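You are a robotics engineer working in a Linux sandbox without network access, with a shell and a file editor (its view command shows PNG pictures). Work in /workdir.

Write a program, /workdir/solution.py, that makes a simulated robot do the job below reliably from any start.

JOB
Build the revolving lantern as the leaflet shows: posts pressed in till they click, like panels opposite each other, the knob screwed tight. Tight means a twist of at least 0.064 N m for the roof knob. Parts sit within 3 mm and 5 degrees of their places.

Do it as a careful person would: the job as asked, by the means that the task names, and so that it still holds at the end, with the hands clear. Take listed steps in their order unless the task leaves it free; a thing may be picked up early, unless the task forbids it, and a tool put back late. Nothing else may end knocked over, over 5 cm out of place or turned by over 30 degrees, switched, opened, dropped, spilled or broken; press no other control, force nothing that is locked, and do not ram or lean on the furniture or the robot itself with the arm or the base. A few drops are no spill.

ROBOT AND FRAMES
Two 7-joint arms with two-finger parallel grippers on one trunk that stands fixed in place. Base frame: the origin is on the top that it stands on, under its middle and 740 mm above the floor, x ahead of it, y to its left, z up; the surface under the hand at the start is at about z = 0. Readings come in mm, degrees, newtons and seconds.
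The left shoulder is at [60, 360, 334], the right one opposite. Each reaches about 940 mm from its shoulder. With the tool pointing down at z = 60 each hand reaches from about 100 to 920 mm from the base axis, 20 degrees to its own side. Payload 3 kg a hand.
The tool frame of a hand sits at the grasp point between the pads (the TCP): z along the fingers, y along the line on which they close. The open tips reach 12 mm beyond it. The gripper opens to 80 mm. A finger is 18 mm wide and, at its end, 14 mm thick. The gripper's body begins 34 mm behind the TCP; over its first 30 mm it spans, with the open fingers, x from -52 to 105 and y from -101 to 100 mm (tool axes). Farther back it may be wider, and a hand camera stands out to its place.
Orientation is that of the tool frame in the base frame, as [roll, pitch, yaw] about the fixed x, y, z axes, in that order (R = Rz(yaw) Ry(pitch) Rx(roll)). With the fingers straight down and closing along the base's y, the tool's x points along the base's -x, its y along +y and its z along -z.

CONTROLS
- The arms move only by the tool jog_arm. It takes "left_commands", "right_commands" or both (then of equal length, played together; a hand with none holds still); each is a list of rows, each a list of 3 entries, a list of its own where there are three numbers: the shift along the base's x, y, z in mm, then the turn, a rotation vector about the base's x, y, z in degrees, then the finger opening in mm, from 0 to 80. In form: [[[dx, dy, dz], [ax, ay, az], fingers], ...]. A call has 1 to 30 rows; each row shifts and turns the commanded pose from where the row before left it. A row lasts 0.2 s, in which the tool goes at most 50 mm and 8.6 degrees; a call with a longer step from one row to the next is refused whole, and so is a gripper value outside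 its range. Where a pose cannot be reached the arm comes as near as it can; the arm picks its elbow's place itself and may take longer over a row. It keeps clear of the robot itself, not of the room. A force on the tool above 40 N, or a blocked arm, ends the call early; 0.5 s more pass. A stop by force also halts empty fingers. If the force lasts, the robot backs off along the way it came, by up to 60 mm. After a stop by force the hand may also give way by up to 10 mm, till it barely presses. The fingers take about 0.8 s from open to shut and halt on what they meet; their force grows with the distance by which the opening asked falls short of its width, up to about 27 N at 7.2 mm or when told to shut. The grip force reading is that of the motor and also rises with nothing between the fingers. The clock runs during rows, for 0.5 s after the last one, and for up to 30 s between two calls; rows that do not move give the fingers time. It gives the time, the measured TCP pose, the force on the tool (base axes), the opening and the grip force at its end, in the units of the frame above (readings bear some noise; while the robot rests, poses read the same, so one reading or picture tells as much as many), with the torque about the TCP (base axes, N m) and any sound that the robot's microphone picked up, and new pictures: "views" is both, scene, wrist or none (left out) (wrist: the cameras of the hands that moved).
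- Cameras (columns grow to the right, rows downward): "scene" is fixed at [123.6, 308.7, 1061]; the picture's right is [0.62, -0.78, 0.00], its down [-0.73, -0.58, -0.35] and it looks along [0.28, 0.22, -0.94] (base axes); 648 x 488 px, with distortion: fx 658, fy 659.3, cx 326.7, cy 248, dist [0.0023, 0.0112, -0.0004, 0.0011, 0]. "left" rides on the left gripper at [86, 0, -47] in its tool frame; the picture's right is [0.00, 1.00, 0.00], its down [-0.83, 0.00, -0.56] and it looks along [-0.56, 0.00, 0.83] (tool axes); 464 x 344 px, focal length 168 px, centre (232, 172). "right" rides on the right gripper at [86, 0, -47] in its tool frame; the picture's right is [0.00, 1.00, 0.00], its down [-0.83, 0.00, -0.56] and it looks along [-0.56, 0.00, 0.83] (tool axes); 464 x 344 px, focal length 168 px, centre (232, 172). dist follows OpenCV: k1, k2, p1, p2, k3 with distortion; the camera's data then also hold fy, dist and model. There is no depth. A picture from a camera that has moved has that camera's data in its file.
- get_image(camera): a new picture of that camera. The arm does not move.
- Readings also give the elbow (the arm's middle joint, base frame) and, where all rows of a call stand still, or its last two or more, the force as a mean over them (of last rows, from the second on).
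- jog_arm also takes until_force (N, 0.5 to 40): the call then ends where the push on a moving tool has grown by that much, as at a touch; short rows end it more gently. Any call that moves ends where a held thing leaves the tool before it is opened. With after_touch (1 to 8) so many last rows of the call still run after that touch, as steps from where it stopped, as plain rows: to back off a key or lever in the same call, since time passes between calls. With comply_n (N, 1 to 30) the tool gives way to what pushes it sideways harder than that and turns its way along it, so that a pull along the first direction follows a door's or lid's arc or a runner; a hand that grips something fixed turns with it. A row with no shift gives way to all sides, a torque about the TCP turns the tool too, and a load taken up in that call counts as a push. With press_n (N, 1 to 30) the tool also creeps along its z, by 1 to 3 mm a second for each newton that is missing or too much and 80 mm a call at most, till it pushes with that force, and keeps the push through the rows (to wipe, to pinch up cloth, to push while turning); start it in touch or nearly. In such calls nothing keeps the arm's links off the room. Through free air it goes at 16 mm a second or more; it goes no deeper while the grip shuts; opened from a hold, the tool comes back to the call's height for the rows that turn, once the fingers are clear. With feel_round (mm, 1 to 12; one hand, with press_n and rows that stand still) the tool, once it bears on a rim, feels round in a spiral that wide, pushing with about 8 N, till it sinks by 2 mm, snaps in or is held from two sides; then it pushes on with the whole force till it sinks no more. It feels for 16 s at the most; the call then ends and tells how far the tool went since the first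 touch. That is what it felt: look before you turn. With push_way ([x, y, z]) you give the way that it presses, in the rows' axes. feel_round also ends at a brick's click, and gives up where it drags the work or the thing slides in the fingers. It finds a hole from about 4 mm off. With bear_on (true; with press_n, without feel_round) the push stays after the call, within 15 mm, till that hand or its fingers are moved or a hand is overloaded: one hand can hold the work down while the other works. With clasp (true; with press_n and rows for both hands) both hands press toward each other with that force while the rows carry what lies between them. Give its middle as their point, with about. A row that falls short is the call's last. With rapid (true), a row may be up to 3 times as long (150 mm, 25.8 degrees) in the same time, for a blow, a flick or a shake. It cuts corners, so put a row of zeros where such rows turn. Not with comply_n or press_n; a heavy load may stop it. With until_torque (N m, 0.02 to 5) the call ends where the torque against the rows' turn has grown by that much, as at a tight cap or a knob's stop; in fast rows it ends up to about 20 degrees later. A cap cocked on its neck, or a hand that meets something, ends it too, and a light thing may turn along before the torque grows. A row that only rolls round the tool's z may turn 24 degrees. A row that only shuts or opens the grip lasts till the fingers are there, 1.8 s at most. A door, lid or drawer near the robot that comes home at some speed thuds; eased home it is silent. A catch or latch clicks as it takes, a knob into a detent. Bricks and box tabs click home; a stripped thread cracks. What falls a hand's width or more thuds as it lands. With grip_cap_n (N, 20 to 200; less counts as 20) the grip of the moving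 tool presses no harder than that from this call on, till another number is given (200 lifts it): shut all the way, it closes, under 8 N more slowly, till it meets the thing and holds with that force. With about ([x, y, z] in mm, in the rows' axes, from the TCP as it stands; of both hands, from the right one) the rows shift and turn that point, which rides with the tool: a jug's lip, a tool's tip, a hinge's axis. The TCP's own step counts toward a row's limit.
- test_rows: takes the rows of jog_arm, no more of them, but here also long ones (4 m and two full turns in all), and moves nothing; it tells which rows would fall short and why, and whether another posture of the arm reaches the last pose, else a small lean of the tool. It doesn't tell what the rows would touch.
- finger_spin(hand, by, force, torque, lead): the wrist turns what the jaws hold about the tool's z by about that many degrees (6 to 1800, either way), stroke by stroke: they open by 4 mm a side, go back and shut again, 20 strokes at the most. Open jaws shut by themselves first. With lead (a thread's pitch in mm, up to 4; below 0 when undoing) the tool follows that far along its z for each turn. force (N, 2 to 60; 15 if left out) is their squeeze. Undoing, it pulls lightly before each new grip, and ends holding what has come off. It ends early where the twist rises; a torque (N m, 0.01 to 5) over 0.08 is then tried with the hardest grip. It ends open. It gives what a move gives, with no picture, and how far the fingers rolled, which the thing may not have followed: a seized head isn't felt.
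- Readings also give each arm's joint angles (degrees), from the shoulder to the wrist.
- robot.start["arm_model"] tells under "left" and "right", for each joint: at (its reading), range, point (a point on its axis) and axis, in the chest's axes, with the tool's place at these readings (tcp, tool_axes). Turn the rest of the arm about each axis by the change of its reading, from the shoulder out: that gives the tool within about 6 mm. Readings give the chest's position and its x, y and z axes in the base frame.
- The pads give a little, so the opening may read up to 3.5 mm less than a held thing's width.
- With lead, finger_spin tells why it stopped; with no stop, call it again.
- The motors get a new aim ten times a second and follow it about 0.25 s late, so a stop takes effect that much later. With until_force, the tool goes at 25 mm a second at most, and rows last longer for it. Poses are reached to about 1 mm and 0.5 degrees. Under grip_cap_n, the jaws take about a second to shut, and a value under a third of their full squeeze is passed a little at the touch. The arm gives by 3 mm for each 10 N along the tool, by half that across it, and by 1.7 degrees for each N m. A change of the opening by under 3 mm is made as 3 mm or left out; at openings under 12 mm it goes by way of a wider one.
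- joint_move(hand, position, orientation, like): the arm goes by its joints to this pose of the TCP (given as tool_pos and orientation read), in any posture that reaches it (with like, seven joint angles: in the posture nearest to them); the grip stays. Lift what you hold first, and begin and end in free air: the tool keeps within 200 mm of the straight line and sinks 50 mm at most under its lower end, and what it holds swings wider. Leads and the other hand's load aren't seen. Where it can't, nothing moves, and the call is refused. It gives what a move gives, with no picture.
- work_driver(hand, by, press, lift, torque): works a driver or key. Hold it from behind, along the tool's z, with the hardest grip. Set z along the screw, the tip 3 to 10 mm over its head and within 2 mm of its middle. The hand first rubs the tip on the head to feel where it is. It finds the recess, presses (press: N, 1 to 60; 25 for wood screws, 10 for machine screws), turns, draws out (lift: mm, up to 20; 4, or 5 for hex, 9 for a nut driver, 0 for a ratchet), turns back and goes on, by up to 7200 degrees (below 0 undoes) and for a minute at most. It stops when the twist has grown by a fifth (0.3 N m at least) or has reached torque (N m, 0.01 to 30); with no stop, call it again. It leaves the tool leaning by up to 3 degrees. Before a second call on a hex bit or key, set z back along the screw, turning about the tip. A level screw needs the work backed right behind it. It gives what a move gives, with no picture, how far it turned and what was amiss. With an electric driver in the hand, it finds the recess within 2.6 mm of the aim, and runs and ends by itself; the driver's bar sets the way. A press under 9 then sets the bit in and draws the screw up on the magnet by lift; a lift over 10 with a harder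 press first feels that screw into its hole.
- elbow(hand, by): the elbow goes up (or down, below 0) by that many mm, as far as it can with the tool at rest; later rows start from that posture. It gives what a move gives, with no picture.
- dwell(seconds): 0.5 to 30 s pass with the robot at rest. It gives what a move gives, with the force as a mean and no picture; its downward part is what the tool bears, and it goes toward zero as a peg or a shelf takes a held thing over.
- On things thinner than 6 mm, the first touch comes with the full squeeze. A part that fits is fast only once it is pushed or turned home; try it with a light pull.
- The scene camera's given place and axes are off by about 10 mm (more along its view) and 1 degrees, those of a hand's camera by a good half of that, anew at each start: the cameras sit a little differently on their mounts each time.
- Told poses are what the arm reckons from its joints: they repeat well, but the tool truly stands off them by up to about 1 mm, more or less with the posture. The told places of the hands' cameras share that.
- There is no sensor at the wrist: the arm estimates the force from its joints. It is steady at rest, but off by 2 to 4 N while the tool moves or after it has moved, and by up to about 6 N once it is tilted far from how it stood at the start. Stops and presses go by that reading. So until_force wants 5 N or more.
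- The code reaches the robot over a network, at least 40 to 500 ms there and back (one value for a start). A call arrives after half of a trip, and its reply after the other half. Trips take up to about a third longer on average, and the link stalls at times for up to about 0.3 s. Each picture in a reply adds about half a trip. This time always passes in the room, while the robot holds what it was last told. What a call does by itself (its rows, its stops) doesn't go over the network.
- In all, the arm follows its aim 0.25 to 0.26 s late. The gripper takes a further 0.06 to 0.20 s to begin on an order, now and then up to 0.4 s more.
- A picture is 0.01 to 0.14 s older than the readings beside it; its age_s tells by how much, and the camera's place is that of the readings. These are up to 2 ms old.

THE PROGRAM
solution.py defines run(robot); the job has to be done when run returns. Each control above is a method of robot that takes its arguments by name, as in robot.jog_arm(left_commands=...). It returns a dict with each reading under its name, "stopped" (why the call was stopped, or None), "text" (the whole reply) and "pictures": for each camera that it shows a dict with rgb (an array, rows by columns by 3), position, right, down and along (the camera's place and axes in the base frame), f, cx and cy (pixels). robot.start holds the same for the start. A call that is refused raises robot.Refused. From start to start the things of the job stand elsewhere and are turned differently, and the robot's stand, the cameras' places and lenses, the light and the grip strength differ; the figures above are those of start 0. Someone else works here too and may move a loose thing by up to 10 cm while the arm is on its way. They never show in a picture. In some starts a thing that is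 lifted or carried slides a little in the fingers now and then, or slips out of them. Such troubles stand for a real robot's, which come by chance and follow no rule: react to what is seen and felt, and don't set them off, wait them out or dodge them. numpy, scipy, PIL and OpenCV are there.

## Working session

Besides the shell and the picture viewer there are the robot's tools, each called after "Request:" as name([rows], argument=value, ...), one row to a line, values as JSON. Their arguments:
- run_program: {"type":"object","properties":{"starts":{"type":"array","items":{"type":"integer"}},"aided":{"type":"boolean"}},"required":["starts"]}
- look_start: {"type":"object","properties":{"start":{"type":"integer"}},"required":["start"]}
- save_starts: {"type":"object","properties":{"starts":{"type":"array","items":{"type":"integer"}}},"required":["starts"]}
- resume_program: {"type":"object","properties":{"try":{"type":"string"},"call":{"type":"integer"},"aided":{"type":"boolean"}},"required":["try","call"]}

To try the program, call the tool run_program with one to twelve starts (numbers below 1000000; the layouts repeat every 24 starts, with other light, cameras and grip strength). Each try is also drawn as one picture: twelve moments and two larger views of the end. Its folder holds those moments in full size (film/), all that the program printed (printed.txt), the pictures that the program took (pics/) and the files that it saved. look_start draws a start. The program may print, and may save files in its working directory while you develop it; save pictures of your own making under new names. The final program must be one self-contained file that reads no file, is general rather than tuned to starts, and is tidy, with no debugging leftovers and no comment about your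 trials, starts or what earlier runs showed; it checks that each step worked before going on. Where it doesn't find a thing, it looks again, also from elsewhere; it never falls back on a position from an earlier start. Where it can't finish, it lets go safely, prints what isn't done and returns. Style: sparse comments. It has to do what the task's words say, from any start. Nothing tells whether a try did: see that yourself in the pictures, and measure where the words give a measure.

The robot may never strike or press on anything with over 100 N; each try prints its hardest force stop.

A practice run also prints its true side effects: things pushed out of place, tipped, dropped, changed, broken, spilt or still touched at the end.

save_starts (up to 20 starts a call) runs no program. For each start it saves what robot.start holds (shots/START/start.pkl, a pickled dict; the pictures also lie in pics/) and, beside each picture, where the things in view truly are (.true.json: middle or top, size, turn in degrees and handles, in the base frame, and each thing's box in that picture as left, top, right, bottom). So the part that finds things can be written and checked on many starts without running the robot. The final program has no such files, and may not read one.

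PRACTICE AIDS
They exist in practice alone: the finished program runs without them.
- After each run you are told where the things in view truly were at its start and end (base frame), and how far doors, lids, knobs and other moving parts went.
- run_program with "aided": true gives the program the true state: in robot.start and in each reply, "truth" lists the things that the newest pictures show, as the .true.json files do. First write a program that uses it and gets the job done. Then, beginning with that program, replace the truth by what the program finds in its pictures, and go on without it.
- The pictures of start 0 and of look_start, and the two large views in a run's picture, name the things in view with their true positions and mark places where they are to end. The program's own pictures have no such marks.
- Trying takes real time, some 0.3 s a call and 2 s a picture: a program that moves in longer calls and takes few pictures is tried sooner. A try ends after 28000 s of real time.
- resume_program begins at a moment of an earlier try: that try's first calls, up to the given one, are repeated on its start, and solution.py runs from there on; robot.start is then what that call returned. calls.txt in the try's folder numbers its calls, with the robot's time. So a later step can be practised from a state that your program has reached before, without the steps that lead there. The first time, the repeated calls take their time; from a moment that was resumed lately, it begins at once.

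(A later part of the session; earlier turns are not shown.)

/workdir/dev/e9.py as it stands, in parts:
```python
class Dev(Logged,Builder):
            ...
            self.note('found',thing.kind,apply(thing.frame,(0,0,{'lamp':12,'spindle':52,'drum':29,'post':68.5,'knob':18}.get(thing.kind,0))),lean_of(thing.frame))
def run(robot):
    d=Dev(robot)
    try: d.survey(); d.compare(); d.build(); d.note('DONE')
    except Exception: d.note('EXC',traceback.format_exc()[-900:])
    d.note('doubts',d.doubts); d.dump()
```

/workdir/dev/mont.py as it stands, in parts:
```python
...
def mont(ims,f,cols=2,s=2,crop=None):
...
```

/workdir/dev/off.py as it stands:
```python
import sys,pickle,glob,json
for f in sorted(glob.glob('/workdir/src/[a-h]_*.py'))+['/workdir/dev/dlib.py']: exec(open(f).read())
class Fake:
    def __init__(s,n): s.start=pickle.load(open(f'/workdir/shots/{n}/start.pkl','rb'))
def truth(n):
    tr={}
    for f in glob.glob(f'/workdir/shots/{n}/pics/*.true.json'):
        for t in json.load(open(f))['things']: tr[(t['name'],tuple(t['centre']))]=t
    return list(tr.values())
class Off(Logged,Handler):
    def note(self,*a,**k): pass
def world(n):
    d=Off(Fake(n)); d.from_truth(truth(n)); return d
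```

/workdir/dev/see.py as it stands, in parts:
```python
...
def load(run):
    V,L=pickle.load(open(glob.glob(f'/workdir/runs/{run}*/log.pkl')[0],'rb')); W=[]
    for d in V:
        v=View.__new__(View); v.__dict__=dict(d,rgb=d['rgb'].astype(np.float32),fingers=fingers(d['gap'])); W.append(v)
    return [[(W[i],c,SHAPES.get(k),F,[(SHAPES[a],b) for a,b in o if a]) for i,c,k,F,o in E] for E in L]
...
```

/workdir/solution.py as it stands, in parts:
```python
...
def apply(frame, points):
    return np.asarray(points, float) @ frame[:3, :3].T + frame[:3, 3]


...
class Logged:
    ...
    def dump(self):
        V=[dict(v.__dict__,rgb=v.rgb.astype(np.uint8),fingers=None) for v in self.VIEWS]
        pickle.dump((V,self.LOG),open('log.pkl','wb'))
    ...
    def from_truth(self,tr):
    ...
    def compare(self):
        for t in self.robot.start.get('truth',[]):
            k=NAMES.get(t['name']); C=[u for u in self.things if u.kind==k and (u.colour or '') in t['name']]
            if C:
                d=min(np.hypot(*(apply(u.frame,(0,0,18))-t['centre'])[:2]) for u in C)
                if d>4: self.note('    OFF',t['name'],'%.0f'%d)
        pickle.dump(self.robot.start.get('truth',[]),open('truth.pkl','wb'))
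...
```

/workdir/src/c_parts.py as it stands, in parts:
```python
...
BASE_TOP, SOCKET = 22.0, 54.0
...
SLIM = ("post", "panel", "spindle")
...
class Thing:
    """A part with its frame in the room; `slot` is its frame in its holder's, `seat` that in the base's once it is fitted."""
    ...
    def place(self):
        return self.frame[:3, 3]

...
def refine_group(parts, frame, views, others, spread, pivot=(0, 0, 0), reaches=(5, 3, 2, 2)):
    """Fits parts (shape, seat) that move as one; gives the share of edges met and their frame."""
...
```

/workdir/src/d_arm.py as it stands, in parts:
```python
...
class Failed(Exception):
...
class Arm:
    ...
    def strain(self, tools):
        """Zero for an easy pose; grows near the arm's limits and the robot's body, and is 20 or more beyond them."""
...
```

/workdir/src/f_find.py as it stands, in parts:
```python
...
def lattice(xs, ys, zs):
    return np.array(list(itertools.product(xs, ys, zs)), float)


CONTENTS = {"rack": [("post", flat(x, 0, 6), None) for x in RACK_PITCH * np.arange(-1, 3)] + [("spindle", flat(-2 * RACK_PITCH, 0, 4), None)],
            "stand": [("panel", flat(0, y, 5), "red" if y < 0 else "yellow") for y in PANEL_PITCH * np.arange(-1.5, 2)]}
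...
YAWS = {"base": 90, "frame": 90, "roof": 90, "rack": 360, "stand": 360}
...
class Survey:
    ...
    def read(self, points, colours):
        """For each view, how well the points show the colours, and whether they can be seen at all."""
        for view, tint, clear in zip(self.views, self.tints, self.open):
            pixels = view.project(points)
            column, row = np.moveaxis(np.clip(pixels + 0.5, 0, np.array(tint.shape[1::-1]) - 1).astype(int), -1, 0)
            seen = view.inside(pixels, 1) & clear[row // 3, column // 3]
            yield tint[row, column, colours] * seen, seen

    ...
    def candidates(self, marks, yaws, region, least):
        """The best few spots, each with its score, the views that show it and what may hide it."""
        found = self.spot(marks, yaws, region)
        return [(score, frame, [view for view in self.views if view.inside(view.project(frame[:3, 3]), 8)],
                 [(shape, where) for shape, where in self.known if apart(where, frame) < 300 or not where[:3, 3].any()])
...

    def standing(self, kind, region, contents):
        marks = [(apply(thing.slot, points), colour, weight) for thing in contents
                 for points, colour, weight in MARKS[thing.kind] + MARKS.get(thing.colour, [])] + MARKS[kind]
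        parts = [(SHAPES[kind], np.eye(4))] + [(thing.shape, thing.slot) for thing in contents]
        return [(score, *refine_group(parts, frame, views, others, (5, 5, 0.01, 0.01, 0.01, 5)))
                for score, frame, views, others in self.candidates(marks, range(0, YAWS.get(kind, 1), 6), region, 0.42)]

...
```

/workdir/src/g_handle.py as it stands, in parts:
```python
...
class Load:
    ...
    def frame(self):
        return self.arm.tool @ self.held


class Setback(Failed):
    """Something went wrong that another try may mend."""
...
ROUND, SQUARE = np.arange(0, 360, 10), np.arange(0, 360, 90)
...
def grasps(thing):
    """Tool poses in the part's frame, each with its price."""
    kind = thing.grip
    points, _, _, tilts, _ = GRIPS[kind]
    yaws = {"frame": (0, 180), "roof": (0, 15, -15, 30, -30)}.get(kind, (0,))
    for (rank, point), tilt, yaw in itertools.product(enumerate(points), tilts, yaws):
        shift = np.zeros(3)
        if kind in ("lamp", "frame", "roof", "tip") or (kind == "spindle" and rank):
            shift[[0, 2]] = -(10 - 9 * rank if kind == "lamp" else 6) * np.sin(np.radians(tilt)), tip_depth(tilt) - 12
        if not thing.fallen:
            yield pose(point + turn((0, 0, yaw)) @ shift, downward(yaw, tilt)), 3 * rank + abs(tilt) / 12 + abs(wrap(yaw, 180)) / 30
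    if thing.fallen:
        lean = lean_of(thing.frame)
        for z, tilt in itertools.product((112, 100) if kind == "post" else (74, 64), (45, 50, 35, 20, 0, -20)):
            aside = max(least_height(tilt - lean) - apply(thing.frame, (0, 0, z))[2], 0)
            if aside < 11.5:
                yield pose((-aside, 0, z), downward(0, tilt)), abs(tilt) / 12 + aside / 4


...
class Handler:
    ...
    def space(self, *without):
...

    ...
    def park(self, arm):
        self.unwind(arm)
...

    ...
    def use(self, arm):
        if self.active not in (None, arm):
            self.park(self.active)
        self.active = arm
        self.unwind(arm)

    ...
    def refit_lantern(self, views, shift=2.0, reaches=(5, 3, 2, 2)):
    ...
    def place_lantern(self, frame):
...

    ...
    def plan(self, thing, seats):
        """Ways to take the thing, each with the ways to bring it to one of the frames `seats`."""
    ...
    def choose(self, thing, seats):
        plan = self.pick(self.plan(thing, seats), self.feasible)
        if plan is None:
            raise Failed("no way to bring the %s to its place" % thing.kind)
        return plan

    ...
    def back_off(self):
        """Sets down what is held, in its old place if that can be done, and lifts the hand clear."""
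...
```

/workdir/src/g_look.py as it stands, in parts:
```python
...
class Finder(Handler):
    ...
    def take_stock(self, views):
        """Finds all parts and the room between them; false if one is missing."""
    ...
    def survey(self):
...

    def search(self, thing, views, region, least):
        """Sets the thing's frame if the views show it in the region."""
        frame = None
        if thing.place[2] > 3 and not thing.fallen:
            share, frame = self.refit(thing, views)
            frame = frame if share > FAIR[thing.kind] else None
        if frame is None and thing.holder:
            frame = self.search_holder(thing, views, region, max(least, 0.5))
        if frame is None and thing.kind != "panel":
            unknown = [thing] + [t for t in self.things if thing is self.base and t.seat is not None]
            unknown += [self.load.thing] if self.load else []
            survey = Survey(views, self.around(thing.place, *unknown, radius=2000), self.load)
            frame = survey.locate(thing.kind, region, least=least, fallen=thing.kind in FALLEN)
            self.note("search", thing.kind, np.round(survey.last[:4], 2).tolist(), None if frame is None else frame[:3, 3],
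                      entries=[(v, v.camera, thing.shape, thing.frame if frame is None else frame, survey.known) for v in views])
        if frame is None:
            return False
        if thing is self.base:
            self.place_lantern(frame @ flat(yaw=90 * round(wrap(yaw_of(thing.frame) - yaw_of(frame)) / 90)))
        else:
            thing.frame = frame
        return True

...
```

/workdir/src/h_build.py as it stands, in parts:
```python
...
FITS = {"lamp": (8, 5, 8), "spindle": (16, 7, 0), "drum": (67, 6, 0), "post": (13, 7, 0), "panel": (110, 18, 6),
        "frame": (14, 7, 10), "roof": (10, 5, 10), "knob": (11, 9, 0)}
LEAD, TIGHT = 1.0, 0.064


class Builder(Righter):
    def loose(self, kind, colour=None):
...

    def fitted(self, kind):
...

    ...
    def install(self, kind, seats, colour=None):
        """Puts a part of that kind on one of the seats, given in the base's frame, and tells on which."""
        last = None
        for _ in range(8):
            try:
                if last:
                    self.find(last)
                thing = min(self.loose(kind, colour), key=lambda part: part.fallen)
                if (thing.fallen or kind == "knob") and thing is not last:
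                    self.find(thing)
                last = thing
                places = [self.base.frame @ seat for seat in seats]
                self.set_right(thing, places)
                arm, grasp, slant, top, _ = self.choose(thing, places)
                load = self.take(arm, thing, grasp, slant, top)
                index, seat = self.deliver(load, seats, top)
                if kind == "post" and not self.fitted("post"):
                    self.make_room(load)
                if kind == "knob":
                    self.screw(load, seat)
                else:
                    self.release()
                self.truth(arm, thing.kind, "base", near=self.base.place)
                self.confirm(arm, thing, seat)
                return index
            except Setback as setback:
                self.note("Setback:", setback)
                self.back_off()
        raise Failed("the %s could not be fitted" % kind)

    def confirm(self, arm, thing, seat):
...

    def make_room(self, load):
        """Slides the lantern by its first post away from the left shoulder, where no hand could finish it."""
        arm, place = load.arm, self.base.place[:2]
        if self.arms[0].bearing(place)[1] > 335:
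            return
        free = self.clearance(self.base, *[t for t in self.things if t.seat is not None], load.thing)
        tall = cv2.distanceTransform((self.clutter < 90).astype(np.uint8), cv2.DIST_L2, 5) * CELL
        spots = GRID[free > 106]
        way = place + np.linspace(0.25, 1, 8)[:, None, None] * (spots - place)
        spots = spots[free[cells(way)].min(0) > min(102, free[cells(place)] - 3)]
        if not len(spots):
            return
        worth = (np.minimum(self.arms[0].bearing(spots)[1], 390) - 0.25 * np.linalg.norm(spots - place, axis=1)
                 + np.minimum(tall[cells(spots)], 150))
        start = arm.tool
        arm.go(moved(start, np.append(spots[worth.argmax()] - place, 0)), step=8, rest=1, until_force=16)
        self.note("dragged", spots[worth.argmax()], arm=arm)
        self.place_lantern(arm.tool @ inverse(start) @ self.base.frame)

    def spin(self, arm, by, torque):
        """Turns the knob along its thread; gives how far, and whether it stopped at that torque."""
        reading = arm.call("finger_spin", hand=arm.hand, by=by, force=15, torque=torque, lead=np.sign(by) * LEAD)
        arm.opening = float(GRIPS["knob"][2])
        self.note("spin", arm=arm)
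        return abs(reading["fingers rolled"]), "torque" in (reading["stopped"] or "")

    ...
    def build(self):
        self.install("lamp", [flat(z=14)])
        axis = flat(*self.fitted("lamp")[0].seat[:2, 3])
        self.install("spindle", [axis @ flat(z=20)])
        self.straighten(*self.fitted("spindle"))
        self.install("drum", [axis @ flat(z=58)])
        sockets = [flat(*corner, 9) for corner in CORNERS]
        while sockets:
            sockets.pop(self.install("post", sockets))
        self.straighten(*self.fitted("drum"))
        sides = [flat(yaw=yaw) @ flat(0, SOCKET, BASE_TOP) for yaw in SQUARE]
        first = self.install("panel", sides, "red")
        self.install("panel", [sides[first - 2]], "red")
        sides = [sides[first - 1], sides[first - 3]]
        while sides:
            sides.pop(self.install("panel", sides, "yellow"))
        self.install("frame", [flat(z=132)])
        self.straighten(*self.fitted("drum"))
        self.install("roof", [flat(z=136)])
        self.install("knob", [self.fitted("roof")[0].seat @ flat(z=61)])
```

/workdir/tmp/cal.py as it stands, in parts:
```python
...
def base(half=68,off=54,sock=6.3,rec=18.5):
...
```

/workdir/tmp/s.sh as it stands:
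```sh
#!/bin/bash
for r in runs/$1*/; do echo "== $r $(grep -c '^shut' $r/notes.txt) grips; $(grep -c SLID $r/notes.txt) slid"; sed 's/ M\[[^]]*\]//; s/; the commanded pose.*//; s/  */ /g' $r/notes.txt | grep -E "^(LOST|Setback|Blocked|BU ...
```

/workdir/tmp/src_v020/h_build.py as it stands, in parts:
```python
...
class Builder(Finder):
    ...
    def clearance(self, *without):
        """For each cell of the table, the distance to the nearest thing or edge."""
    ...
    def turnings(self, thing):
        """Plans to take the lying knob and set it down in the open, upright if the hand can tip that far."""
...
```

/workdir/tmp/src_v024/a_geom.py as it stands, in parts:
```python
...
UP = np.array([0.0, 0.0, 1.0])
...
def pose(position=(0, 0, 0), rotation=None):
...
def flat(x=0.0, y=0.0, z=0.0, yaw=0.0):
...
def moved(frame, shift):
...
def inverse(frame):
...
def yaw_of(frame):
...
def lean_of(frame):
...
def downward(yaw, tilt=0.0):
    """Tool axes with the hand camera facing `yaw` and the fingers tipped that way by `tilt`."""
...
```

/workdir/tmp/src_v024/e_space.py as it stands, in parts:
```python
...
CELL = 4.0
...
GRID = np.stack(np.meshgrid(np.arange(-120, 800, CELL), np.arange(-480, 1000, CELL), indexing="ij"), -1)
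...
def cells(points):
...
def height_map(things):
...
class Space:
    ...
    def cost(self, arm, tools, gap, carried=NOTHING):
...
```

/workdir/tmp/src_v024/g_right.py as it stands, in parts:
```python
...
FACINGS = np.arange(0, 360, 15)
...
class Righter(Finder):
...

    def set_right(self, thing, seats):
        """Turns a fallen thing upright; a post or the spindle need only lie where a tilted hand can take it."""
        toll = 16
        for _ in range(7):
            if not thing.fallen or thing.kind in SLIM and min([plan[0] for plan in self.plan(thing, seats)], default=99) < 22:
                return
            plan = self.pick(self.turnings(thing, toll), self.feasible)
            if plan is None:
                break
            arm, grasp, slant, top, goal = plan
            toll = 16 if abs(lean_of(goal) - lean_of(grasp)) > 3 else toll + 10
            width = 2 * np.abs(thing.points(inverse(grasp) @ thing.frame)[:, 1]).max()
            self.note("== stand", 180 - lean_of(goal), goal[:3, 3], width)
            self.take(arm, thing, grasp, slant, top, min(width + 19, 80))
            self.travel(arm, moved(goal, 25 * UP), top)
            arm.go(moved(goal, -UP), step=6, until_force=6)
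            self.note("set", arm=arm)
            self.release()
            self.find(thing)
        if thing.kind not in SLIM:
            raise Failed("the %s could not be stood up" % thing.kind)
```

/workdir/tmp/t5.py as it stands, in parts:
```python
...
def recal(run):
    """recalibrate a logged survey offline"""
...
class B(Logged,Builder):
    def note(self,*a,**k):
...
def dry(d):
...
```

```bash
cd /workdir; cat > tmp/t6.py <<'E'
import sys; sys.argv=sys.argv[:1]
exec(open('/workdir/tmp/t5.py').read())
from mont import mont
ims=[]
for run in ('024_start31','024_start29'):
    n=int(run.split('start')[1]); d=B(Fake(n%24)); T=d.robot.start['truth']=pickle.load(open(f'/workdir/runs/{run}/truth.pkl','rb'))
    views=recal(run); d.take_stock(views)
    H=np.maximum(height_map([(t.shape,t.frame) for t in d.things]),0)
    im=np.dstack([np.clip(H*2+60*(H>0),0,255),40*d.table,np.clip(d.clutter+60*(d.clutter>0),0,255)]).astype(np.uint8)[::-1,::-1]
    ims.append((run,cv2.resize(im,None,fx=2,fy=2,interpolation=cv2.INTER_NEAREST)))
    print([(t.kind,t.place[:2].round(),round(yaw_of(t.frame))) for t in d.things if t.kind in('rack','post','panel','stand')])
    print([(t['name'][:8],t['centre'][:2],t['yaw']) for t in T if 'post' in t['name'] or 'panel' in t['name'] or 'leaf' in t['name']])
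    if n==31:
        for th in d.loose('panel'):
            sp=d.space(th)
            for g,p in grasps(th):
                tools=[th.frame@flat(yaw=y)@g for y in (0,180)]
                print(th.place[:2].round(),'%.0f'%(180-lean_of(g)),d.arms[0].strain(tools).round(),sp.cost(d.arms[0],tools,18).round(),end=' | ')
            print()
mont(ims,'/workdir/tmp/a.png',2,1)
E
python3 tmp/t6.py
```

```text
[('rack', array([330., 360.]), 0), ('post', array([285., 360.]), 0), ('post', array([330., 360.]), 0), ('post', array([375., 360.]), 0), ('post', array([420., 360.]), 0), ('stand', array([402., 486.]), -73), ('panel', array([345., 468.]), -73), ('panel', array([383., 480.]), -73), ('panel', array([421., 491.]), -73), ('panel', array([460., 503.]), -73)]
[('red lant', [346.0, 468.0], -73.0), ('yellow l', [422.0, 492.0], -73.0), ('red lant', [384.0, 480.0], -73.0), ('yellow l', [461.0, 503.0], -73.0), ('grooved ', [420.0, 360.0], -90.0), ('grooved ', [375.0, 360.0], -90.0), ('grooved ', [330.0, 360.0], -90.0), ('grooved ', [285.0, 360.0], -90.0), ('lantern ', [631.0, 136.0], -93.0)]
[345. 468.] 0 [4. 6.] [ 1. 67.] | [345. 468.] 10 [3. 3.] [1. 1.] | [345. 468.] 10 [ 3. 29.] [ 1. 67.] | [345. 468.] 20 [2. 2.] [1. 1.] | [345. 468.] 0 [4. 6.] [1. 1.] | [345. 468.] 10 [4. 3.] [1. 1.] | [345. 468.] 10 [ 3. 29.] [ 1. 67.] | [345. 468.] 20 [2. 2.] [1. 1.] | 
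[383. 480.] 0 [1. 2.] [1. 2.] | [383. 480.] 10 [0. 0.] [1. 1.] | [383. 480.] 10 [ 0. 26.] [ 1. 67.] | [383. 480.] 20 [0. 0.] [1. 1.] | [383. 480.] 0 [1. 2.] [1. 1.] | [383. 480.] 10 [1. 1.] [1. 1.] | [383. 480.] 10 [ 0. 25.] [ 1. 67.] | [383. 480.] 20 [0. 0.] [1. 1.] | 
[421. 491.] 0 [0. 1.] [1. 1.] | [421. 491.] 10 [0. 0.] [1. 1.] | [421. 491.] 10 [ 0. 25.] [1. 1.] | [421. 491.] 20 [0. 0.] [1. 1.] | [421. 491.] 0 [0. 1.] [1. 1.] | [421. 491.] 10 [0. 0.] [1. 1.] | [421. 491.] 10 [ 0. 24.] [1. 1.] | [421. 491.] 20 [0. 0.] [1. 1.] | 
[460. 503.] 0 [0. 1.] [1. 1.] | [460. 503.] 10 [0. 0.] [1. 1.] | [460. 503.] 10 [ 0. 24.] [1. 1.] | [460. 503.] 20 [0. 0.] [1. 1.] | [460. 503.] 0 [0. 1.] [1. 1.] | [460. 503.] 10 [0. 0.] [1. 1.] | [460. 503.] 10 [ 0. 24.] [1. 1.] | [460. 503.] 20 [0. 0.] [1. 1.] | 
[('rack', array([376., 374.]), -4), ('post', array([331., 378.]), -4), ('post', array([376., 374.]), -4), ('post', array([421., 371.]), -4), ('post', array([466., 367.]), -4), ('stand', array([459., 475.]), -87), ('panel', array([439., 474.]), -87), ('panel', array([399., 472.]), -87), ('panel', array([479., 476.]), -87), ('panel', array([519., 478.]), -87)]
[('red lant', [398.0, 473.0], -87.0), ('yellow l', [478.0, 477.0], -87.0), ('red lant', [438.0, 475.0], -87.0), ('yellow l', [518.0, 479.0], -87.0), ('grooved ', [463.0, 357.0], -97.0), ('grooved ', [419.0, 363.0], -97.0), ('grooved ', [374.0, 369.0], -97.0), ('grooved ', [329.0, 375.0], -97.0), ('panel ho', [456.0, 476.0], -87.0)]
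```

View /workdir/tmp/a.png

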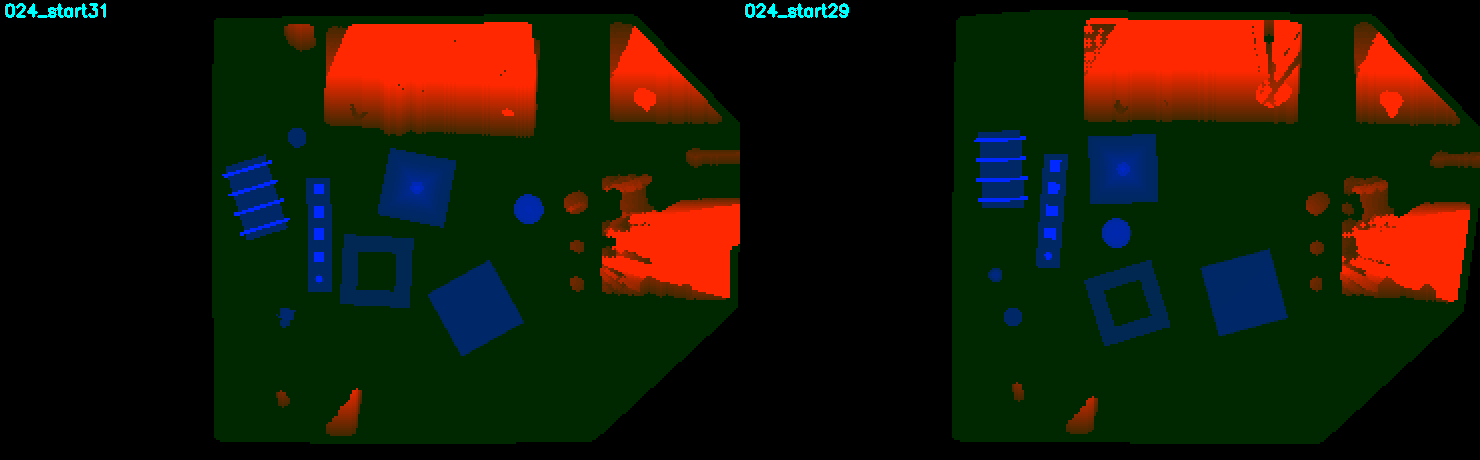

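```bash
cd /workdir; cat > tmp/t7.py <<'E'
import sys; sys.argv=sys.argv[:1]
exec(open('/workdir/tmp/t5.py').read())
d=B(Fake(7)); d.from_truth(truth(7)); print(dry(d))
b=d.base; L=d.arms[0]
for th in [t for t in d.things if t.kind=='panel']:
    sp=d.space(th); print(th.place.round())
    for g,p in grasps(th):
        tools=[th.frame@flat(yaw=y)@g for y in (0,180)]
        print('%.0f'%(180-lean_of(g)),L.strain(tools).round(),sp.cost(L,tools,15).round(),L.strain([moved(t,170*UP) for t in tools]).round(),end=' | ')
    print()
E
python3 tmp/t7.py
```

```text
lam 1l spi 7r dru 1r pos 1l pos 2r pos 1r pos 6r pan 9l pan 11l pan 5l pan 99l fra 0r roo 0r turn 29 kno 1r
[208.  -0.  22.]
0 [0. 2.] [67. 67.] [0. 2.] | 10 [0. 0.] [67. 67.] [0. 1.] | 10 [ 0. 26.] [67. 67.] [0. 4.] | 20 [1. 0.] [67. 67.] [1. 1.] | 0 [0. 2.] [67. 67.] [0. 2.] | 10 [0. 0.] [67. 67.] [0. 1.] | 10 [ 0. 25.] [67. 67.] [0. 4.] | 20 [1. 0.] [67. 67.] [1. 1.] | 
[229.  73.  22.]
0 [2. 3.] [67. 67.] [0. 2.] | 10 [0. 7.] [67. 67.] [0. 3.] | 10 [5. 2.] [67. 67.] [1. 2.] | 20 [0. 9.] [67. 67.] [0. 7.] | 0 [2. 3.] [67. 67.] [0. 2.] | 10 [0. 7.] [67. 67.] [0. 3.] | 10 [5. 2.] [67. 67.] [1. 2.] | 20 [0. 9.] [67. 67.] [0. 6.] | 
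[156.  94.  22.]
0 [9. 6.] [67. 67.] [5. 2.] | 10 [7. 6.] [67. 67.] [3. 2.] | 10 [35.  6.] [67. 67.] [28.  2.] | 20 [ 6. 29.] [67. 67.] [ 3. 26.] | 0 [9. 6.] [67. 67.] [4. 1.] | 10 [7. 6.] [67. 67.] [3. 2.] | 10 [34.  6.] [67. 67.] [28.  1.] | 20 [ 6. 29.] [67. 67.] [ 2. 26.] | 
[135.  21.  22.]
0 [30. 29.] [67. 67.] [29. 28.] | 10 [35. 26.] [67. 67.] [33. 26.] | 10 [26. 35.] [67. 67.] [26. 32.] | 20 [35.  4.] [67. 67.] [35.  4.] | 0 [30. 29.] [67. 67.] [29. 28.] | 10 [35. 26.] [67. 67.] [32. 26.] | 10 [26. 35.] [67. 67.] [26. 32.] | 20 [35.  4.] [67. 67.] [35.  4.] | 
```

```bash
cd /workdir; python3 - <<'E'
def sub(f,a,b,n=1):
    s=open(f).read(); assert s.count(a)>=1,(f,a); assert n!=1 or s.count(a)==1,(f,a,s.count(a)); open(f,'w').write(s.replace(a,b))
sub('src/f_find.py',"""        return [(score, *refine_group(parts, frame, views, others, (5, 5, 0.01, 0.01, 0.01, 5)))
                for score, frame, views, others in self.candidates(marks, range(0, YAWS.get(kind, 1), 6), region, 0.42)]""",
"""        return [(score, *refine_group(parts, frame @ flat(yaw=yaw), views, others, (5, 5, 0.01, 0.01, 0.01, 5)))
                for score, frame, views, others in self.candidates(marks, range(0, YAWS.get(kind, 1), 6), region, 0.42)
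                for yaw in ((0, -3.5, 3.5) if kind in CONTENTS else (0,))]""")
s=open('src/h_build.py').read()
a=s.index("    def make_room"); b=s.index("    def spin(")
s=s[:a]+'''    def awkwardness(self, places):
        """The left arm's strain at the hardest of the later steps, with the lantern at each of these places."""
        holds = [[side @ pose((0, 0, 101), downward(yaw, tilt)) for yaw in (0, 180) for tilt in (0, 10)] for side in SIDES]
        holds.append([pose((0, 0, 210), downward(yaw)) for yaw in SQUARE])
        tools = np.array([flat(*place, 0, yaw_of(self.base.frame)) @ np.array(holds) for place in places])
        return self.arms[0].strain(tools.reshape(-1, 4, 4)).reshape(tools.shape[:3]).min(2).max(1)

    def make_room(self, load):
        """Slides the lantern by its first post away from the robot, where no hand could finish it."""
        arm, place = load.arm, self.base.place[:2]
        if self.awkwardness([place])[0] < 3:
            return
        free = self.clearance(self.base, *[t for t in self.things if t.seat is not None], load.thing)
        tall = cv2.distanceTransform((self.clutter < 90).astype(np.uint8), cv2.DIST_L2, 5) * CELL
        spots = GRID[::3, ::3][free[::3, ::3] > 104]
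        way = place + np.linspace(0.25, 1, 8)[:, None, None] * (spots - place)
        spots = np.vstack([place, spots[free[cells(way)].min(0) > min(102, free[cells(place)] - 3)]])
        spots = spots[np.argsort(np.linalg.norm(spots - place, axis=1))[:200]]
        price = 8 * self.awkwardness(spots) + 0.1 * np.linalg.norm(spots - place, axis=1) - 0.4 * np.minimum(tall[cells(spots)], 150)
        start = arm.tool
        arm.go(moved(start, np.append(spots[price.argmin()] - place, 0)), step=8, rest=1, until_force=16)
        self.note("dragged", spots[price.argmin()], arm=arm)
        self.place_lantern(arm.tool @ inverse(start) @ self.base.frame)

'''+s[b:]
s=s.replace("LEAD, TIGHT = 1.0, 0.064\n","SIDES = [flat(yaw=yaw) @ flat(0, SOCKET, BASE_TOP) for yaw in SQUARE]\nLEAD, TIGHT = 1.0, 0.064\n")
s=s.replace("""        sides = [flat(yaw=yaw) @ flat(0, SOCKET, BASE_TOP) for yaw in SQUARE]
        first = self.install("panel", sides, "red")
        self.install("panel", [sides[first - 2]], "red")
        sides = [sides[first - 1], sides[first - 3]]""","""        first = self.install("panel", SIDES, "red")
        self.install("panel", [SIDES[first - 2]], "red")
        sides = [SIDES[first - 1], SIDES[first - 3]]""")
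open('src/h_build.py','w').write(s)
E
cat > tmp/t8.py <<'E'
import sys; A=sys.argv[1:]; sys.argv=sys.argv[:1]
exec(open('/workdir/tmp/t5.py').read())
class FArm:
    def __init__(s): s.tool=np.eye(4)
    def go(s,t,**k): s.tool=t
def dry(d):
    def inst(kind,seats,colour=None):
        things=d.loose(kind,colour); thing=things[0]
        if thing.fallen:
            P=d.turnings(thing,16); out.append('turn %.0f'%min([p[0] for p in P],default=99)); thing.frame=flat(400,100)
        P=d.plan(thing,[d.base.frame@s for s in seats]); best=min(P,key=lambda p:p[0]) if P else None
        out.append('%s %s'%(kind[:3],'%.0f%s'%(best[0],best[1].hand[0]) if best else 'NONE'))
        i=int(np.argmin([np.linalg.norm((d.base.frame@s-best[5][0])[:2,3]) for s in seats])) if best and best[5] else 0
        thing.seat=seats[i]; thing.frame=d.base.frame@seats[i]
        if kind=='post' and len(d.fitted('post'))==1:
            l=type('L',(),dict(arm=FArm(),thing=thing)); p=d.base.place.copy(); a=d.awkwardness([p[:2]])[0]; d.make_room(l)
            out.append('[%.0f'%a+(' ->%s %.0f]'%(d.base.place[:2].round(),d.awkwardness([d.base.place[:2]])[0]) if np.linalg.norm(p-d.base.place)>1 else ']'))
        return i
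    out=[]; d.install=inst; d.straighten=lambda t:None; d.build(); return ' '.join(out)
for n in map(int,A):
    d=B(Fake(n)); d.from_truth(truth(n))
    if not d.loose('knob'): d.things.append(Thing('knob',flat(400,100)))
    print(n,dry(d),flush=True)
E
(python3 tmp/t8.py 0 2 4 6 8 10 12 14 16 18 20 22 > tmp/o1.txt 2>&1 &  python3 tmp/t8.py 1 3 5 7 9 11 13 15 17 19 21 23 > tmp/o2.txt 2>&1; wait); cat tmp/o1.txt tmp/o2.txt | sort -n
```

```text
0 lam 2l spi 3l dru 1r pos 1l [28 ->[444. 252.] 0] pos 0l pos 1l pos 4l pan 4l pan 5l pan 4l pan 4l fra 4l roo 0l turn 2 kno 25l
<string>:212: RuntimeWarning: overflow encountered in multiply
<string>:212: RuntimeWarning: overflow encountered in multiply
1 lam 2r spi 3r dru 1l pos 0l [0] pos 1r pos 3r pos 4l pan 5l pan 4l pan 4l pan 3l fra 0r roo 0l turn 0 kno 1l
2 lam 6l spi 5r dru 1l pos 1l [0] pos 0r pos 3r pos 4r pan 5l pan 4l pan 4l pan 3l fra 0r roo 0l turn 18 kno 1l
3 lam 11l spi 6r dru 1l pos 1l [0] pos 1r pos 2r pos 4r pan 6l pan 4l pan 4l pan 4l fra 1r roo 0r turn 17 kno 1l
4 lam 7r spi 6r dru 1l pos 0r [0] pos 1r pos 3r pos 4l pan 5r pan 5l pan 4l pan 3l fra 0r roo 0l turn 3 kno 1l
5 lam 9l spi 3r dru 1r pos 1l [1] pos 1l pos 2l pos 4r pan 5l pan 5l pan 4l pan 4l fra 0r roo 0l turn 18 kno 1l
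6 lam 6r spi 3r dru 1l pos 1r [0] pos 1r pos 1r pos 4l pan 4l pan 4l pan 4l pan 3l fra 0r roo 0l turn 1 kno 1l
7 lam 1l spi 7r dru 1r pos 1l [26 ->[216. -36.] 0] pos 1r pos 3r pos 4r pan 9l pan 5l pan 4l pan 3l fra 0r roo 0l turn 29 kno 0l
8 lam 14l spi 10l dru 1r pos 0l [3 ->[288.  36.] 0] pos 0l pos 1l pos 4l pan 7l pan 6l pan 5l pan 4l fra 0r roo 0l kno NONE
9 lam 0l spi 2r dru 1l pos 0l [1] pos 0l pos 0r pos 4l pan 5r pan 6l pan 4l pan 4l fra 1r roo 0l turn 5 kno 1l
10 lam 3r spi 13r dru 1l pos 1r [0] pos 1r pos 1r pos 4r pan 4l pan 4l pan 4l pan 3l fra 0r roo 0l turn 17 kno 1l
11 lam 4l spi 4r dru 1l pos 1l [1] pos 1r pos 3r pos 4r pan 4l pan 4l pan 4l pan 5l fra 0r roo 0l turn 20 kno 1l
12 lam 3l spi 7l dru 1r pos 4l [35 ->[348. 120.] 3] pos 1l pos 2l pos 4l pan 4l pan 5l pan 4l pan 6l fra 0r roo 0l turn 2 kno NONE
13 lam 11l spi 3r dru 1l pos 0l [0] pos 1l pos 2l pos 4l pan 6r pan 4l pan 4l pan 3l fra 0l roo 0l turn 21 kno 1l
14 lam 4l spi 7l dru 1r pos 3l [45 ->[336. 120.] 3] pos 2l pos 3l pos 5l pan 4l pan 8l pan 4l pan 4l fra 1r roo 0l turn 0 kno NONE
15 lam 3l spi 11l dru 1r pos 2l [32 ->[360. 120.] 1] pos 1l pos 2l pos 4l pan 4l pan 4l pan 4l pan 5l fra 1r roo 0l turn 18 kno NONE
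16 lam 9l spi 5r dru 1l pos 1r [0] pos 1r pos 1r pos 4r pan 9l pan 6l pan 4l pan 3l fra 0r roo 0l turn 22 kno 1l
17 lam 3r spi 6r dru 1l pos 0r [0] pos 1r pos 3r pos 5r pan 5l pan 4l pan 4l pan 3l fra 0r roo 0l turn 18 kno 1l
18 lam 7r spi 2r dru 1l pos 0l [0] pos 1r pos 3r pos 4l pan 4l pan 4l pan 4l pan 3l fra 0r roo 0l turn 27 kno 1l
19 lam 4l spi 8l dru 1r pos 2l [33 ->[336.  96.] 0] pos 0l pos 1l pos 4l pan 4l pan 5l pan 4l pan 4l fra 0r roo 0l turn 22 kno NONE
20 lam 5r spi 7r dru 1l pos 0r [0] pos 1r pos 1r pos 4r pan 5r pan 7r pan 5r pan 3l fra 0r roo 0l turn 2 kno 1l
21 lam 5r spi 4r dru 1l pos 1l [0] pos 2l pos 4l pos 6r pan 6l pan 4l pan 4l pan 3l fra 2r roo 0l turn 29 kno 1l
22 lam 6l spi 13r dru 1l pos 2l [1] pos 3l pos 5l pos 10r pan 4l pan 6l pan 4l pan 3l fra 0l roo 0l turn 0 kno 1l
23 lam 3r spi 3r dru 1l pos 0l [0] pos 1l pos 1l pos 4l pan 5r pan 5l pan 4l pan 3l fra 1r roo 0l turn 0 kno 1l
```

```bash
cd /workdir; python3 - <<'E'
def sub(f,a,b,n=1):
    s=open(f).read(); assert s.count(a)>=1,(f,a); assert n!=1 or s.count(a)==1,(f,a,s.count(a)); open(f,'w').write(s.replace(a,b))
sub('src/h_build.py',"tall = cv2.distanceTransform((self.clutter < 90).astype(np.uint8), cv2.DIST_L2, 5) * CELL","tall = np.minimum(cv2.distanceTransform((self.clutter < 90).astype(np.uint8), cv2.DIST_L2, 5), 45) * CELL")
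sub('src/h_build.py',"- 0.4 * np.minimum(tall[cells(spots)], 150)","- 0.4 * tall[cells(spots)]")
sub('src/g_right.py',"""    lean = lean_of(thing.frame)
    if thing.kind in SLIM:""","""    lean = lean_of(thing.frame)
    if not thing.fallen:
        return [(yaw, tilt, tilt, 0, 0) for yaw in FACINGS for tilt in (-24, -36, -46)]
    if thing.kind in SLIM:""")
sub('src/g_right.py',"""    def set_right(self, thing, seats):
        \"\"\"Turns a fallen thing upright; a post or the spindle need only lie where a tilted hand can take it.\"\"\"
        toll = 16
        for _ in range(7):
            if not thing.fallen or thing.kind in SLIM and min([plan[0] for plan in self.plan(thing, seats)], default=99) < 22:
                return
""","""    def handy(self, thing, seats):
        \"\"\"Whether the thing can be fitted from where it is; a post or the spindle may lie, for a tilted hand.\"\"\"
        if thing.kind in SLIM and thing.fallen or thing.kind == "knob" and not thing.fallen:
            return min([plan[0] for plan in self.plan(thing, seats)], default=99) < 22
        return not thing.fallen

    def set_right(self, thing, seats):
        \"\"\"Turns a fallen thing upright, or carries it to where it can be taken.\"\"\"
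        toll = 16
        for _ in range(7):
            if self.handy(thing, seats):
                return
""")
sub('src/g_right.py',"""        if thing.kind not in SLIM:
            raise Failed""","""        if thing.fallen and thing.kind not in SLIM:
            raise Setback""")
sub('src/g_handle.py','''raise Failed("no way to bring the %s to its place" % thing.kind)''','''self.park(self.active)
            raise Setback("there is no way to bring the %s to its place" % thing.kind)''')
sub('src/g_look.py',"""    def search(self, thing, views, region, least):
        \"\"\"Sets the thing's frame if the views show it in the region.\"\"\"
        frame = None
""","""    def search_lantern(self, views):
        \"\"\"Finds the half-built lantern by its edges, near where it stood.\"\"\"
        home, fits = self.base.frame, []
        for shift in sorted(lattice(range(-100, 101, 20), range(-100, 101, 20), [0]), key=np.linalg.norm)[:97]:
            self.place_lantern(moved(home, shift))
            fits.append(self.refit_lantern(views, 8.0, (12, 8, 4, 2)))
            if fits[-1][0] > 0.75:
                break
        share, frame = max(fits, key=lambda entry: entry[0])
        self.place_lantern(frame if share > 0.55 else home)
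        return share > 0.55

    def search(self, thing, views, region, least):
        \"\"\"Sets the thing's frame if the views show it in the region.\"\"\"
        if thing is self.base and any(t.seat is not None for t in self.things) and self.search_lantern(views):
            return True
        frame = None
""")
sub('src/h_build.py',"""        last = None
        for _ in range(8):""","""        last = trouble = None
        for _ in range(8):""")
sub('src/h_build.py',"""                self.note("Setback:", setback)
                self.back_off()
        raise Failed("the %s could not be fitted" % kind)""","""                self.note("Setback:", setback)
                trouble = setback
                self.back_off()
        raise Failed("the %s could not be fitted: %s" % (kind, trouble))""")
open('src/h_build.py','a').write('''
    def retire(self):
        """Lets go of what is held and takes the hand away."""
        if self.active:
            try:
                self.back_off()
                self.park(self.active)
            except (Failed, self.robot.Refused) as trouble:
                self.doubts.append("the %s hand may not be clear: %s" % (self.active.hand, trouble))
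''')
open('src/i_run.py','w').write('''

def run(robot):
    builder = Builder(robot)
    try:
        builder.survey()
        builder.build()
        print("The lantern is built.")
    except Exception as trouble:
        missing = [kind for kind in FITS if builder.loose(kind) or not builder.things]
        print("Not finished: %s. Still to fit: %s." % (trouble, ", ".join(missing)))
    builder.retire()
    for doubt in builder.doubts:
        print("In doubt: %s." % doubt)
''')
open('dev/e9.py','w').write('''def run(robot):
    d=Dev(robot)
    try: d.survey(); d.compare(); d.build(); d.note('DONE')
    except Exception: d.note('EXC',traceback.format_exc()[-900:])
    try: d.retire()
    except Exception: d.note('EXC',traceback.format_exc()[-900:])
    d.note('doubts',d.doubts); d.dump()
''')
E
sed -i 's/grep -E "^(LOST/grep -E "^(UNWOUND|dragged|LOST/' tmp/s.sh; ./mk e9
```

```text
(no output)
```

Request:
run_program(starts=[29,31,34,35], aided=true)

```text
start 29: the program crashed; ended at 0 s after 0 calls; force stops 0; side effects: none; picture: runs/025_start29/film.png
truly, at the start (base frame, mm): lantern base middle [214.0, -11.0, 11.0], turned -74.0 degrees; red lantern panel middle [398.0, 473.0, 59.0], turned -87.0 degrees; yellow lantern panel middle [478.0, 477.0, 59.0], turned -87.0 degrees; red lantern panel middle [438.0, 475.0, 59.0], turned -87.0 degrees; yellow lantern panel middle [518.0, 479.0, 59.0], turned -87.0 degrees; round lamp middle [165.0, 451.0, 12.0], turned -175.0 degrees; brass spindle middle [285.0, 380.0, 56.0], turned -97.0 degrees; picture drum middle [331.0, 245.0, 29.0], turned -149.0 degrees; top frame middle [190.0, 222.0, 6.0], turned -162.0 degrees; lantern roof middle [460.0, 233.0, 36.0], turned 2.0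 degrees; grooved post middle [463.0, 357.0, 75.0], turned -97.0 degrees; grooved post middle [419.0, 363.0, 75.0], turned -97.0 degrees; grooved post middle [374.0, 369.0, 75.0], turned -97.0 degrees; grooved post middle [329.0, 375.0, 75.0], turned -97.0 degrees; roof knob middle [241.0, 484.0, 13.0], turned 167.0 degrees; panel holder middle [456.0, 476.0, 11.0], turned -87.0 degrees
truly, at the end (base frame, mm): lantern base middle [214.0, -11.0, 11.0], turned -74.0 degrees; red lantern panel middle [398.0, 473.0, 59.0], turned -87.0 degrees; yellow lantern panel middle [478.0, 477.0, 59.0], turned -87.0 degrees; red lantern panel middle [438.0, 475.0, 59.0], turned -87.0 degrees; yellow lantern panel middle [518.0, 479.0, 59.0], turned -87.0 degrees; round lamp middle [165.0, 451.0, 12.0], turned -175.0 degrees; brass spindle middle [285.0, 380.0, 56.0], turned -97.0 degrees; picture drum middle [331.0, 245.0, 29.0], turned -149.0 degrees; top frame middle [190.0, 222.0, 6.0], turned -162.0 degrees; lantern roof middle [460.0, 233.0, 36.0], turned 2.0 degrees; grooved post middle [463.0, 357.0, 75.0], turned -97.0 degrees; grooved post middle [419.0, 363.0, 75.0], turned -97.0 degrees; grooved post middle [374.0, 369.0, 75.0], turned -97.0 degrees; grooved post middle [329.0, 375.0, 75.0], turned -97.0 degrees; roof knob middle [241.0, 484.0, 13.0], turned 167.0 degrees; panel holder middle [456.0, 476.0, 11.0], turned -87.0 degrees
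Traceback (most recent call last):
  File "solution.py", line 2082, in run
    d=Dev(robot)
      ^^^
NameError: name 'Dev' is not defined

start 31: the program crashed; ended at 0 s after 0 calls; force stops 0; side effects: none; picture: runs/025_start31/film.png
truly, at the start (base frame, mm): lantern base middle [182.0, 47.0, 11.0], turned -151.0 degrees; red lantern panel middle [346.0, 468.0, 59.0], turned -73.0 degrees; yellow lantern panel middle [422.0, 492.0, 59.0], turned -73.0 degrees; red lantern panel middle [384.0, 480.0, 59.0], turned -73.0 degrees; yellow lantern panel middle [461.0, 503.0, 59.0], turned -73.0 degrees; round lamp middle [523.0, 404.0, 12.0], turned 99.0 degrees; brass spindle middle [240.0, 360.0, 56.0], turned -90.0 degrees; picture drum middle [380.0, -59.0, 29.0], turned -116.0 degrees; top frame middle [256.0, 245.0, 6.0], turned -93.0 degrees; lantern roof middle [423.0, 164.0, 36.0], turned 79.0 degrees; grooved post middle [420.0, 360.0, 75.0], turned -90.0 degrees; grooved post middle [375.0, 360.0, 75.0], turned -90.0 degrees; grooved post middle [330.0, 360.0, 75.0], turned -90.0 degrees; grooved post middle [285.0, 360.0, 75.0], turned -90.0 degrees; roof knob middle [161.0, 427.0, 13.0], turned 155.0 degrees; lantern leaflet middle [631.0, 136.0, 133.0], turned -93.0 degrees
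truly, at the end (base frame, mm): lantern base middle [182.0, 47.0, 11.0], turned -151.0 degrees; red lantern panel middle [346.0, 468.0, 59.0], turned -73.0 degrees; yellow lantern panel middle [422.0, 492.0, 59.0], turned -73.0 degrees; red lantern panel middle [384.0, 480.0, 59.0], turned -73.0 degrees; yellow lantern panel middle [461.0, 503.0, 59.0], turned -73.0 degrees; round lamp middle [523.0, 404.0, 12.0], turned 99.0 degrees; brass spindle middle [240.0, 360.0, 56.0], turned -90.0 degrees; picture drum middle [380.0, -59.0, 29.0], turned -116.0 degrees; top frame middle [256.0, 245.0, 6.0], turned -93.0 degrees; lantern roof middle [423.0, 164.0, 36.0], turned 79.0 degrees; grooved post middle [420.0, 360.0, 75.0], turned -90.0 degrees; grooved post middle [375.0, 360.0, 75.0], turned -90.0 degrees; grooved post middle [330.0, 360.0, 75.0], turned -90.0 degrees; grooved post middle [285.0, 360.0, 75.0], turned -90.0 degrees; roof knob middle [161.0, 427.0, 13.0], turned 155.0 degrees; lantern leaflet middle [631.0, 136.0, 133.0], turned -93.0 degrees
Traceback (most recent call last):
  File "solution.py", line 2082, in run
    d=Dev(robot)
      ^^^
NameError: name 'Dev' is not defined

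start 34: the program crashed; ended at 0 s after 0 calls; force stops 0; side effects: none; picture: runs/025_start34/film.png
truly, at the start (base frame, mm): lantern base middle [245.0, -61.0, 11.0], turned -159.0 degrees; red lantern panel middle [443.0, 326.0, 59.0], turned -60.0 degrees; yellow lantern panel middle [512.0, 367.0, 59.0], turned -60.0 degrees; red lantern panel middle [478.0, 346.0, 59.0], turned -60.0 degrees; yellow lantern panel middle [547.0, 387.0, 59.0], turned -60.0 degrees; round lamp middle [246.0, 377.0, 12.0], turned -139.0 degrees; brass spindle middle [188.0, 271.0, 56.0], turned -91.0 degrees; picture drum middle [412.0, -72.0, 29.0], turned 36.0 degrees; top frame middle [275.0, 120.0, 6.0], turned -90.0 degrees; lantern roof middle [444.0, 120.0, 36.0], turned 15.0 degrees; grooved post middle [368.0, 268.0, 75.0], turned -91.0 degrees; grooved post middle [323.0, 269.0, 75.0], turned -91.0 degrees; grooved post middle [278.0, 270.0, 75.0], turned -91.0 degrees; grooved post middle [233.0, 270.0, 75.0], turned -91.0 degrees; roof knob middle [107.0, 141.0, 13.0], turned -144.0 degrees; lantern leaflet middle [654.0, 42.0, 133.0], turned -89.0 degrees
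truly, at the end (base frame, mm): lantern base middle [245.0, -61.0, 11.0], turned -159.0 degrees; red lantern panel middle [443.0, 326.0, 59.0], turned -60.0 degrees; yellow lantern panel middle [512.0, 367.0, 59.0], turned -60.0 degrees; red lantern panel middle [478.0, 346.0, 59.0], turned -60.0 degrees; yellow lantern panel middle [547.0, 387.0, 59.0], turned -60.0 degrees; round lamp middle [246.0, 377.0, 12.0], turned -139.0 degrees; brass spindle middle [188.0, 271.0, 56.0], turned -91.0 degrees; picture drum middle [412.0, -72.0, 29.0], turned 36.0 degrees; top frame middle [275.0, 120.0, 6.0], turned -90.0 degrees; lantern roof middle [444.0, 120.0, 36.0], turned 15.0 degrees; grooved post middle [368.0, 268.0, 75.0], turned -91.0 degrees; grooved post middle [323.0, 269.0, 75.0], turned -91.0 degrees; grooved post middle [278.0, 270.0, 75.0], turned -91.0 degrees; grooved post middle [233.0, 270.0, 75.0], turned -91.0 degrees; roof knob middle [107.0, 141.0, 13.0], turned -144.0 degrees; lantern leaflet middle [654.0, 42.0, 133.0], turned -89.0 degrees
Traceback (most recent call last):
  File "solution.py", line 2082, in run
    d=Dev(robot)
      ^^^
NameError: name 'Dev' is not defined

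start 35: the program crashed; ended at 0 s after 0 calls; force stops 0; side effects: none; picture: runs/025_start35/film.png
truly, at the start (base frame, mm): lantern base middle [219.0, -39.0, 11.0], turned 179.0 degrees; red lantern panel middle [470.0, 326.0, 59.0], turned -88.0 degrees; yellow lantern panel middle [550.0, 329.0, 59.0], turned -88.0 degrees; red lantern panel middle [510.0, 327.0, 59.0], turned -88.0 degrees; yellow lantern panel middle [590.0, 330.0, 59.0], turned -88.0 degrees; round lamp middle [493.0, 425.0, 12.0], turned -30.0 degrees; brass spindle middle [233.0, 282.0, 56.0], turned -97.0 degrees; picture drum middle [394.0, -115.0, 29.0], turned -150.0 degrees; top frame middle [213.0, 127.0, 6.0], turned -92.0 degrees; lantern roof middle [446.0, 50.0, 36.0], turned 73.0 degrees; grooved post middle [412.0, 260.0, 75.0], turned -97.0 degrees; grooved post middle [367.0, 266.0, 75.0], turned -97.0 degrees; grooved post middle [322.0, 271.0, 75.0], turned -97.0 degrees; grooved post middle [278.0, 276.0, 75.0], turned -97.0 degrees; roof knob middle [233.0, 424.0, 13.0], turned 133.0 degrees; lantern leaflet middle [656.0, 53.0, 133.0], turned -90.0 degrees
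truly, at the end (base frame, mm): lantern base middle [219.0, -39.0, 11.0], turned 179.0 degrees; red lantern panel middle [470.0, 326.0, 59.0], turned -88.0 degrees; yellow lantern panel middle [550.0, 329.0, 59.0], turned -88.0 degrees; red lantern panel middle [510.0, 327.0, 59.0], turned -88.0 degrees; yellow lantern panel middle [590.0, 330.0, 59.0], turned -88.0 degrees; round lamp middle [493.0, 425.0, 12.0], turned -30.0 degrees; brass spindle middle [233.0, 282.0, 56.0], turned -97.0 degrees; picture drum middle [394.0, -115.0, 29.0], turned -150.0 degrees; top frame middle [213.0, 127.0, 6.0], turned -92.0 degrees; lantern roof middle [446.0, 50.0, 36.0], turned 73.0 degrees; grooved post middle [412.0, 260.0, 75.0], turned -97.0 degrees; grooved post middle [367.0, 266.0, 75.0], turned -97.0 degrees; grooved post middle [322.0, 271.0, 75.0], turned -97.0 degrees; grooved post middle [278.0, 276.0, 75.0], turned -97.0 degrees; roof knob middle [233.0, 424.0, 13.0], turned 133.0 degrees; lantern leaflet middle [656.0, 53.0, 133.0], turned -90.0 degrees
Traceback (most recent call last):
  File "solution.py", line 2082, in run
    d=Dev(robot)
      ^^^
NameError: name 'Dev' is not defined
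```

```bash
cd /workdir; cat > dev/e9.py <<'E'
class Dev(Logged,Builder):
    def find(self,thing,least=0.55):
        try: super().find(thing,least)
        finally:
            self.truth(self.active,thing.kind,near=thing.place)
            self.note('found',thing.kind,apply(thing.frame,(0,0,{'lamp':12,'spindle':52,'drum':29,'post':68.5,'knob':18}.get(thing.kind,0))),lean_of(thing.frame))
def run(robot):
    d=Dev(robot)
    try: d.survey(); d.compare(); d.build(); d.note('DONE')
    except Exception: d.note('EXC',traceback.format_exc()[-900:])
    try: d.retire()
    except Exception: d.note('EXC',traceback.format_exc()[-900:])
    d.note('doubts',d.doubts); d.dump()
E
cat > dev/lint.py <<'E'
import sys,dis,builtins,runpy,types,ast,re
src=open(sys.argv[1]).read(); G=runpy.run_path(sys.argv[1])
def walk(c):
    for i in dis.get_instructions(c):
        if i.opname=='LOAD_GLOBAL' and i.argval not in G and not hasattr(builtins,i.argval): print('UNDEFINED',i.argval,c.co_name)
    for k in c.co_consts:
        if isinstance(k,types.CodeType): walk(k)
walk(compile(src,'s','exec'))
defs=set(re.findall(r'def (\w+)',src))|set(re.findall(r'\.(\w+)(?=[\w\., ]* = )',src))|set(re.findall(r'^    (\w+) ?=',src,re.M))
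for n in ast.walk(ast.parse(src)):
    if isinstance(n,ast.Attribute) and isinstance(n.value,ast.Name) and n.value.id in('self','arm','load','thing','builder') and n.attr not in defs: print('ATTR?',n.value.id,n.attr,n.lineno)
E
cat > mk <<'E'
#!/bin/bash
cat src/[a-h]_*.py dev/dlib.py dev/$1.py > solution.py && python3 dev/lint.py solution.py
E
./mk e9
```

```text
ATTR? self TEXT 2044
ATTR? self VIEWS 2046
ATTR? self VIEWS 2041
ATTR? self VIEWS 2041
ATTR? self VIEWS 2042
```

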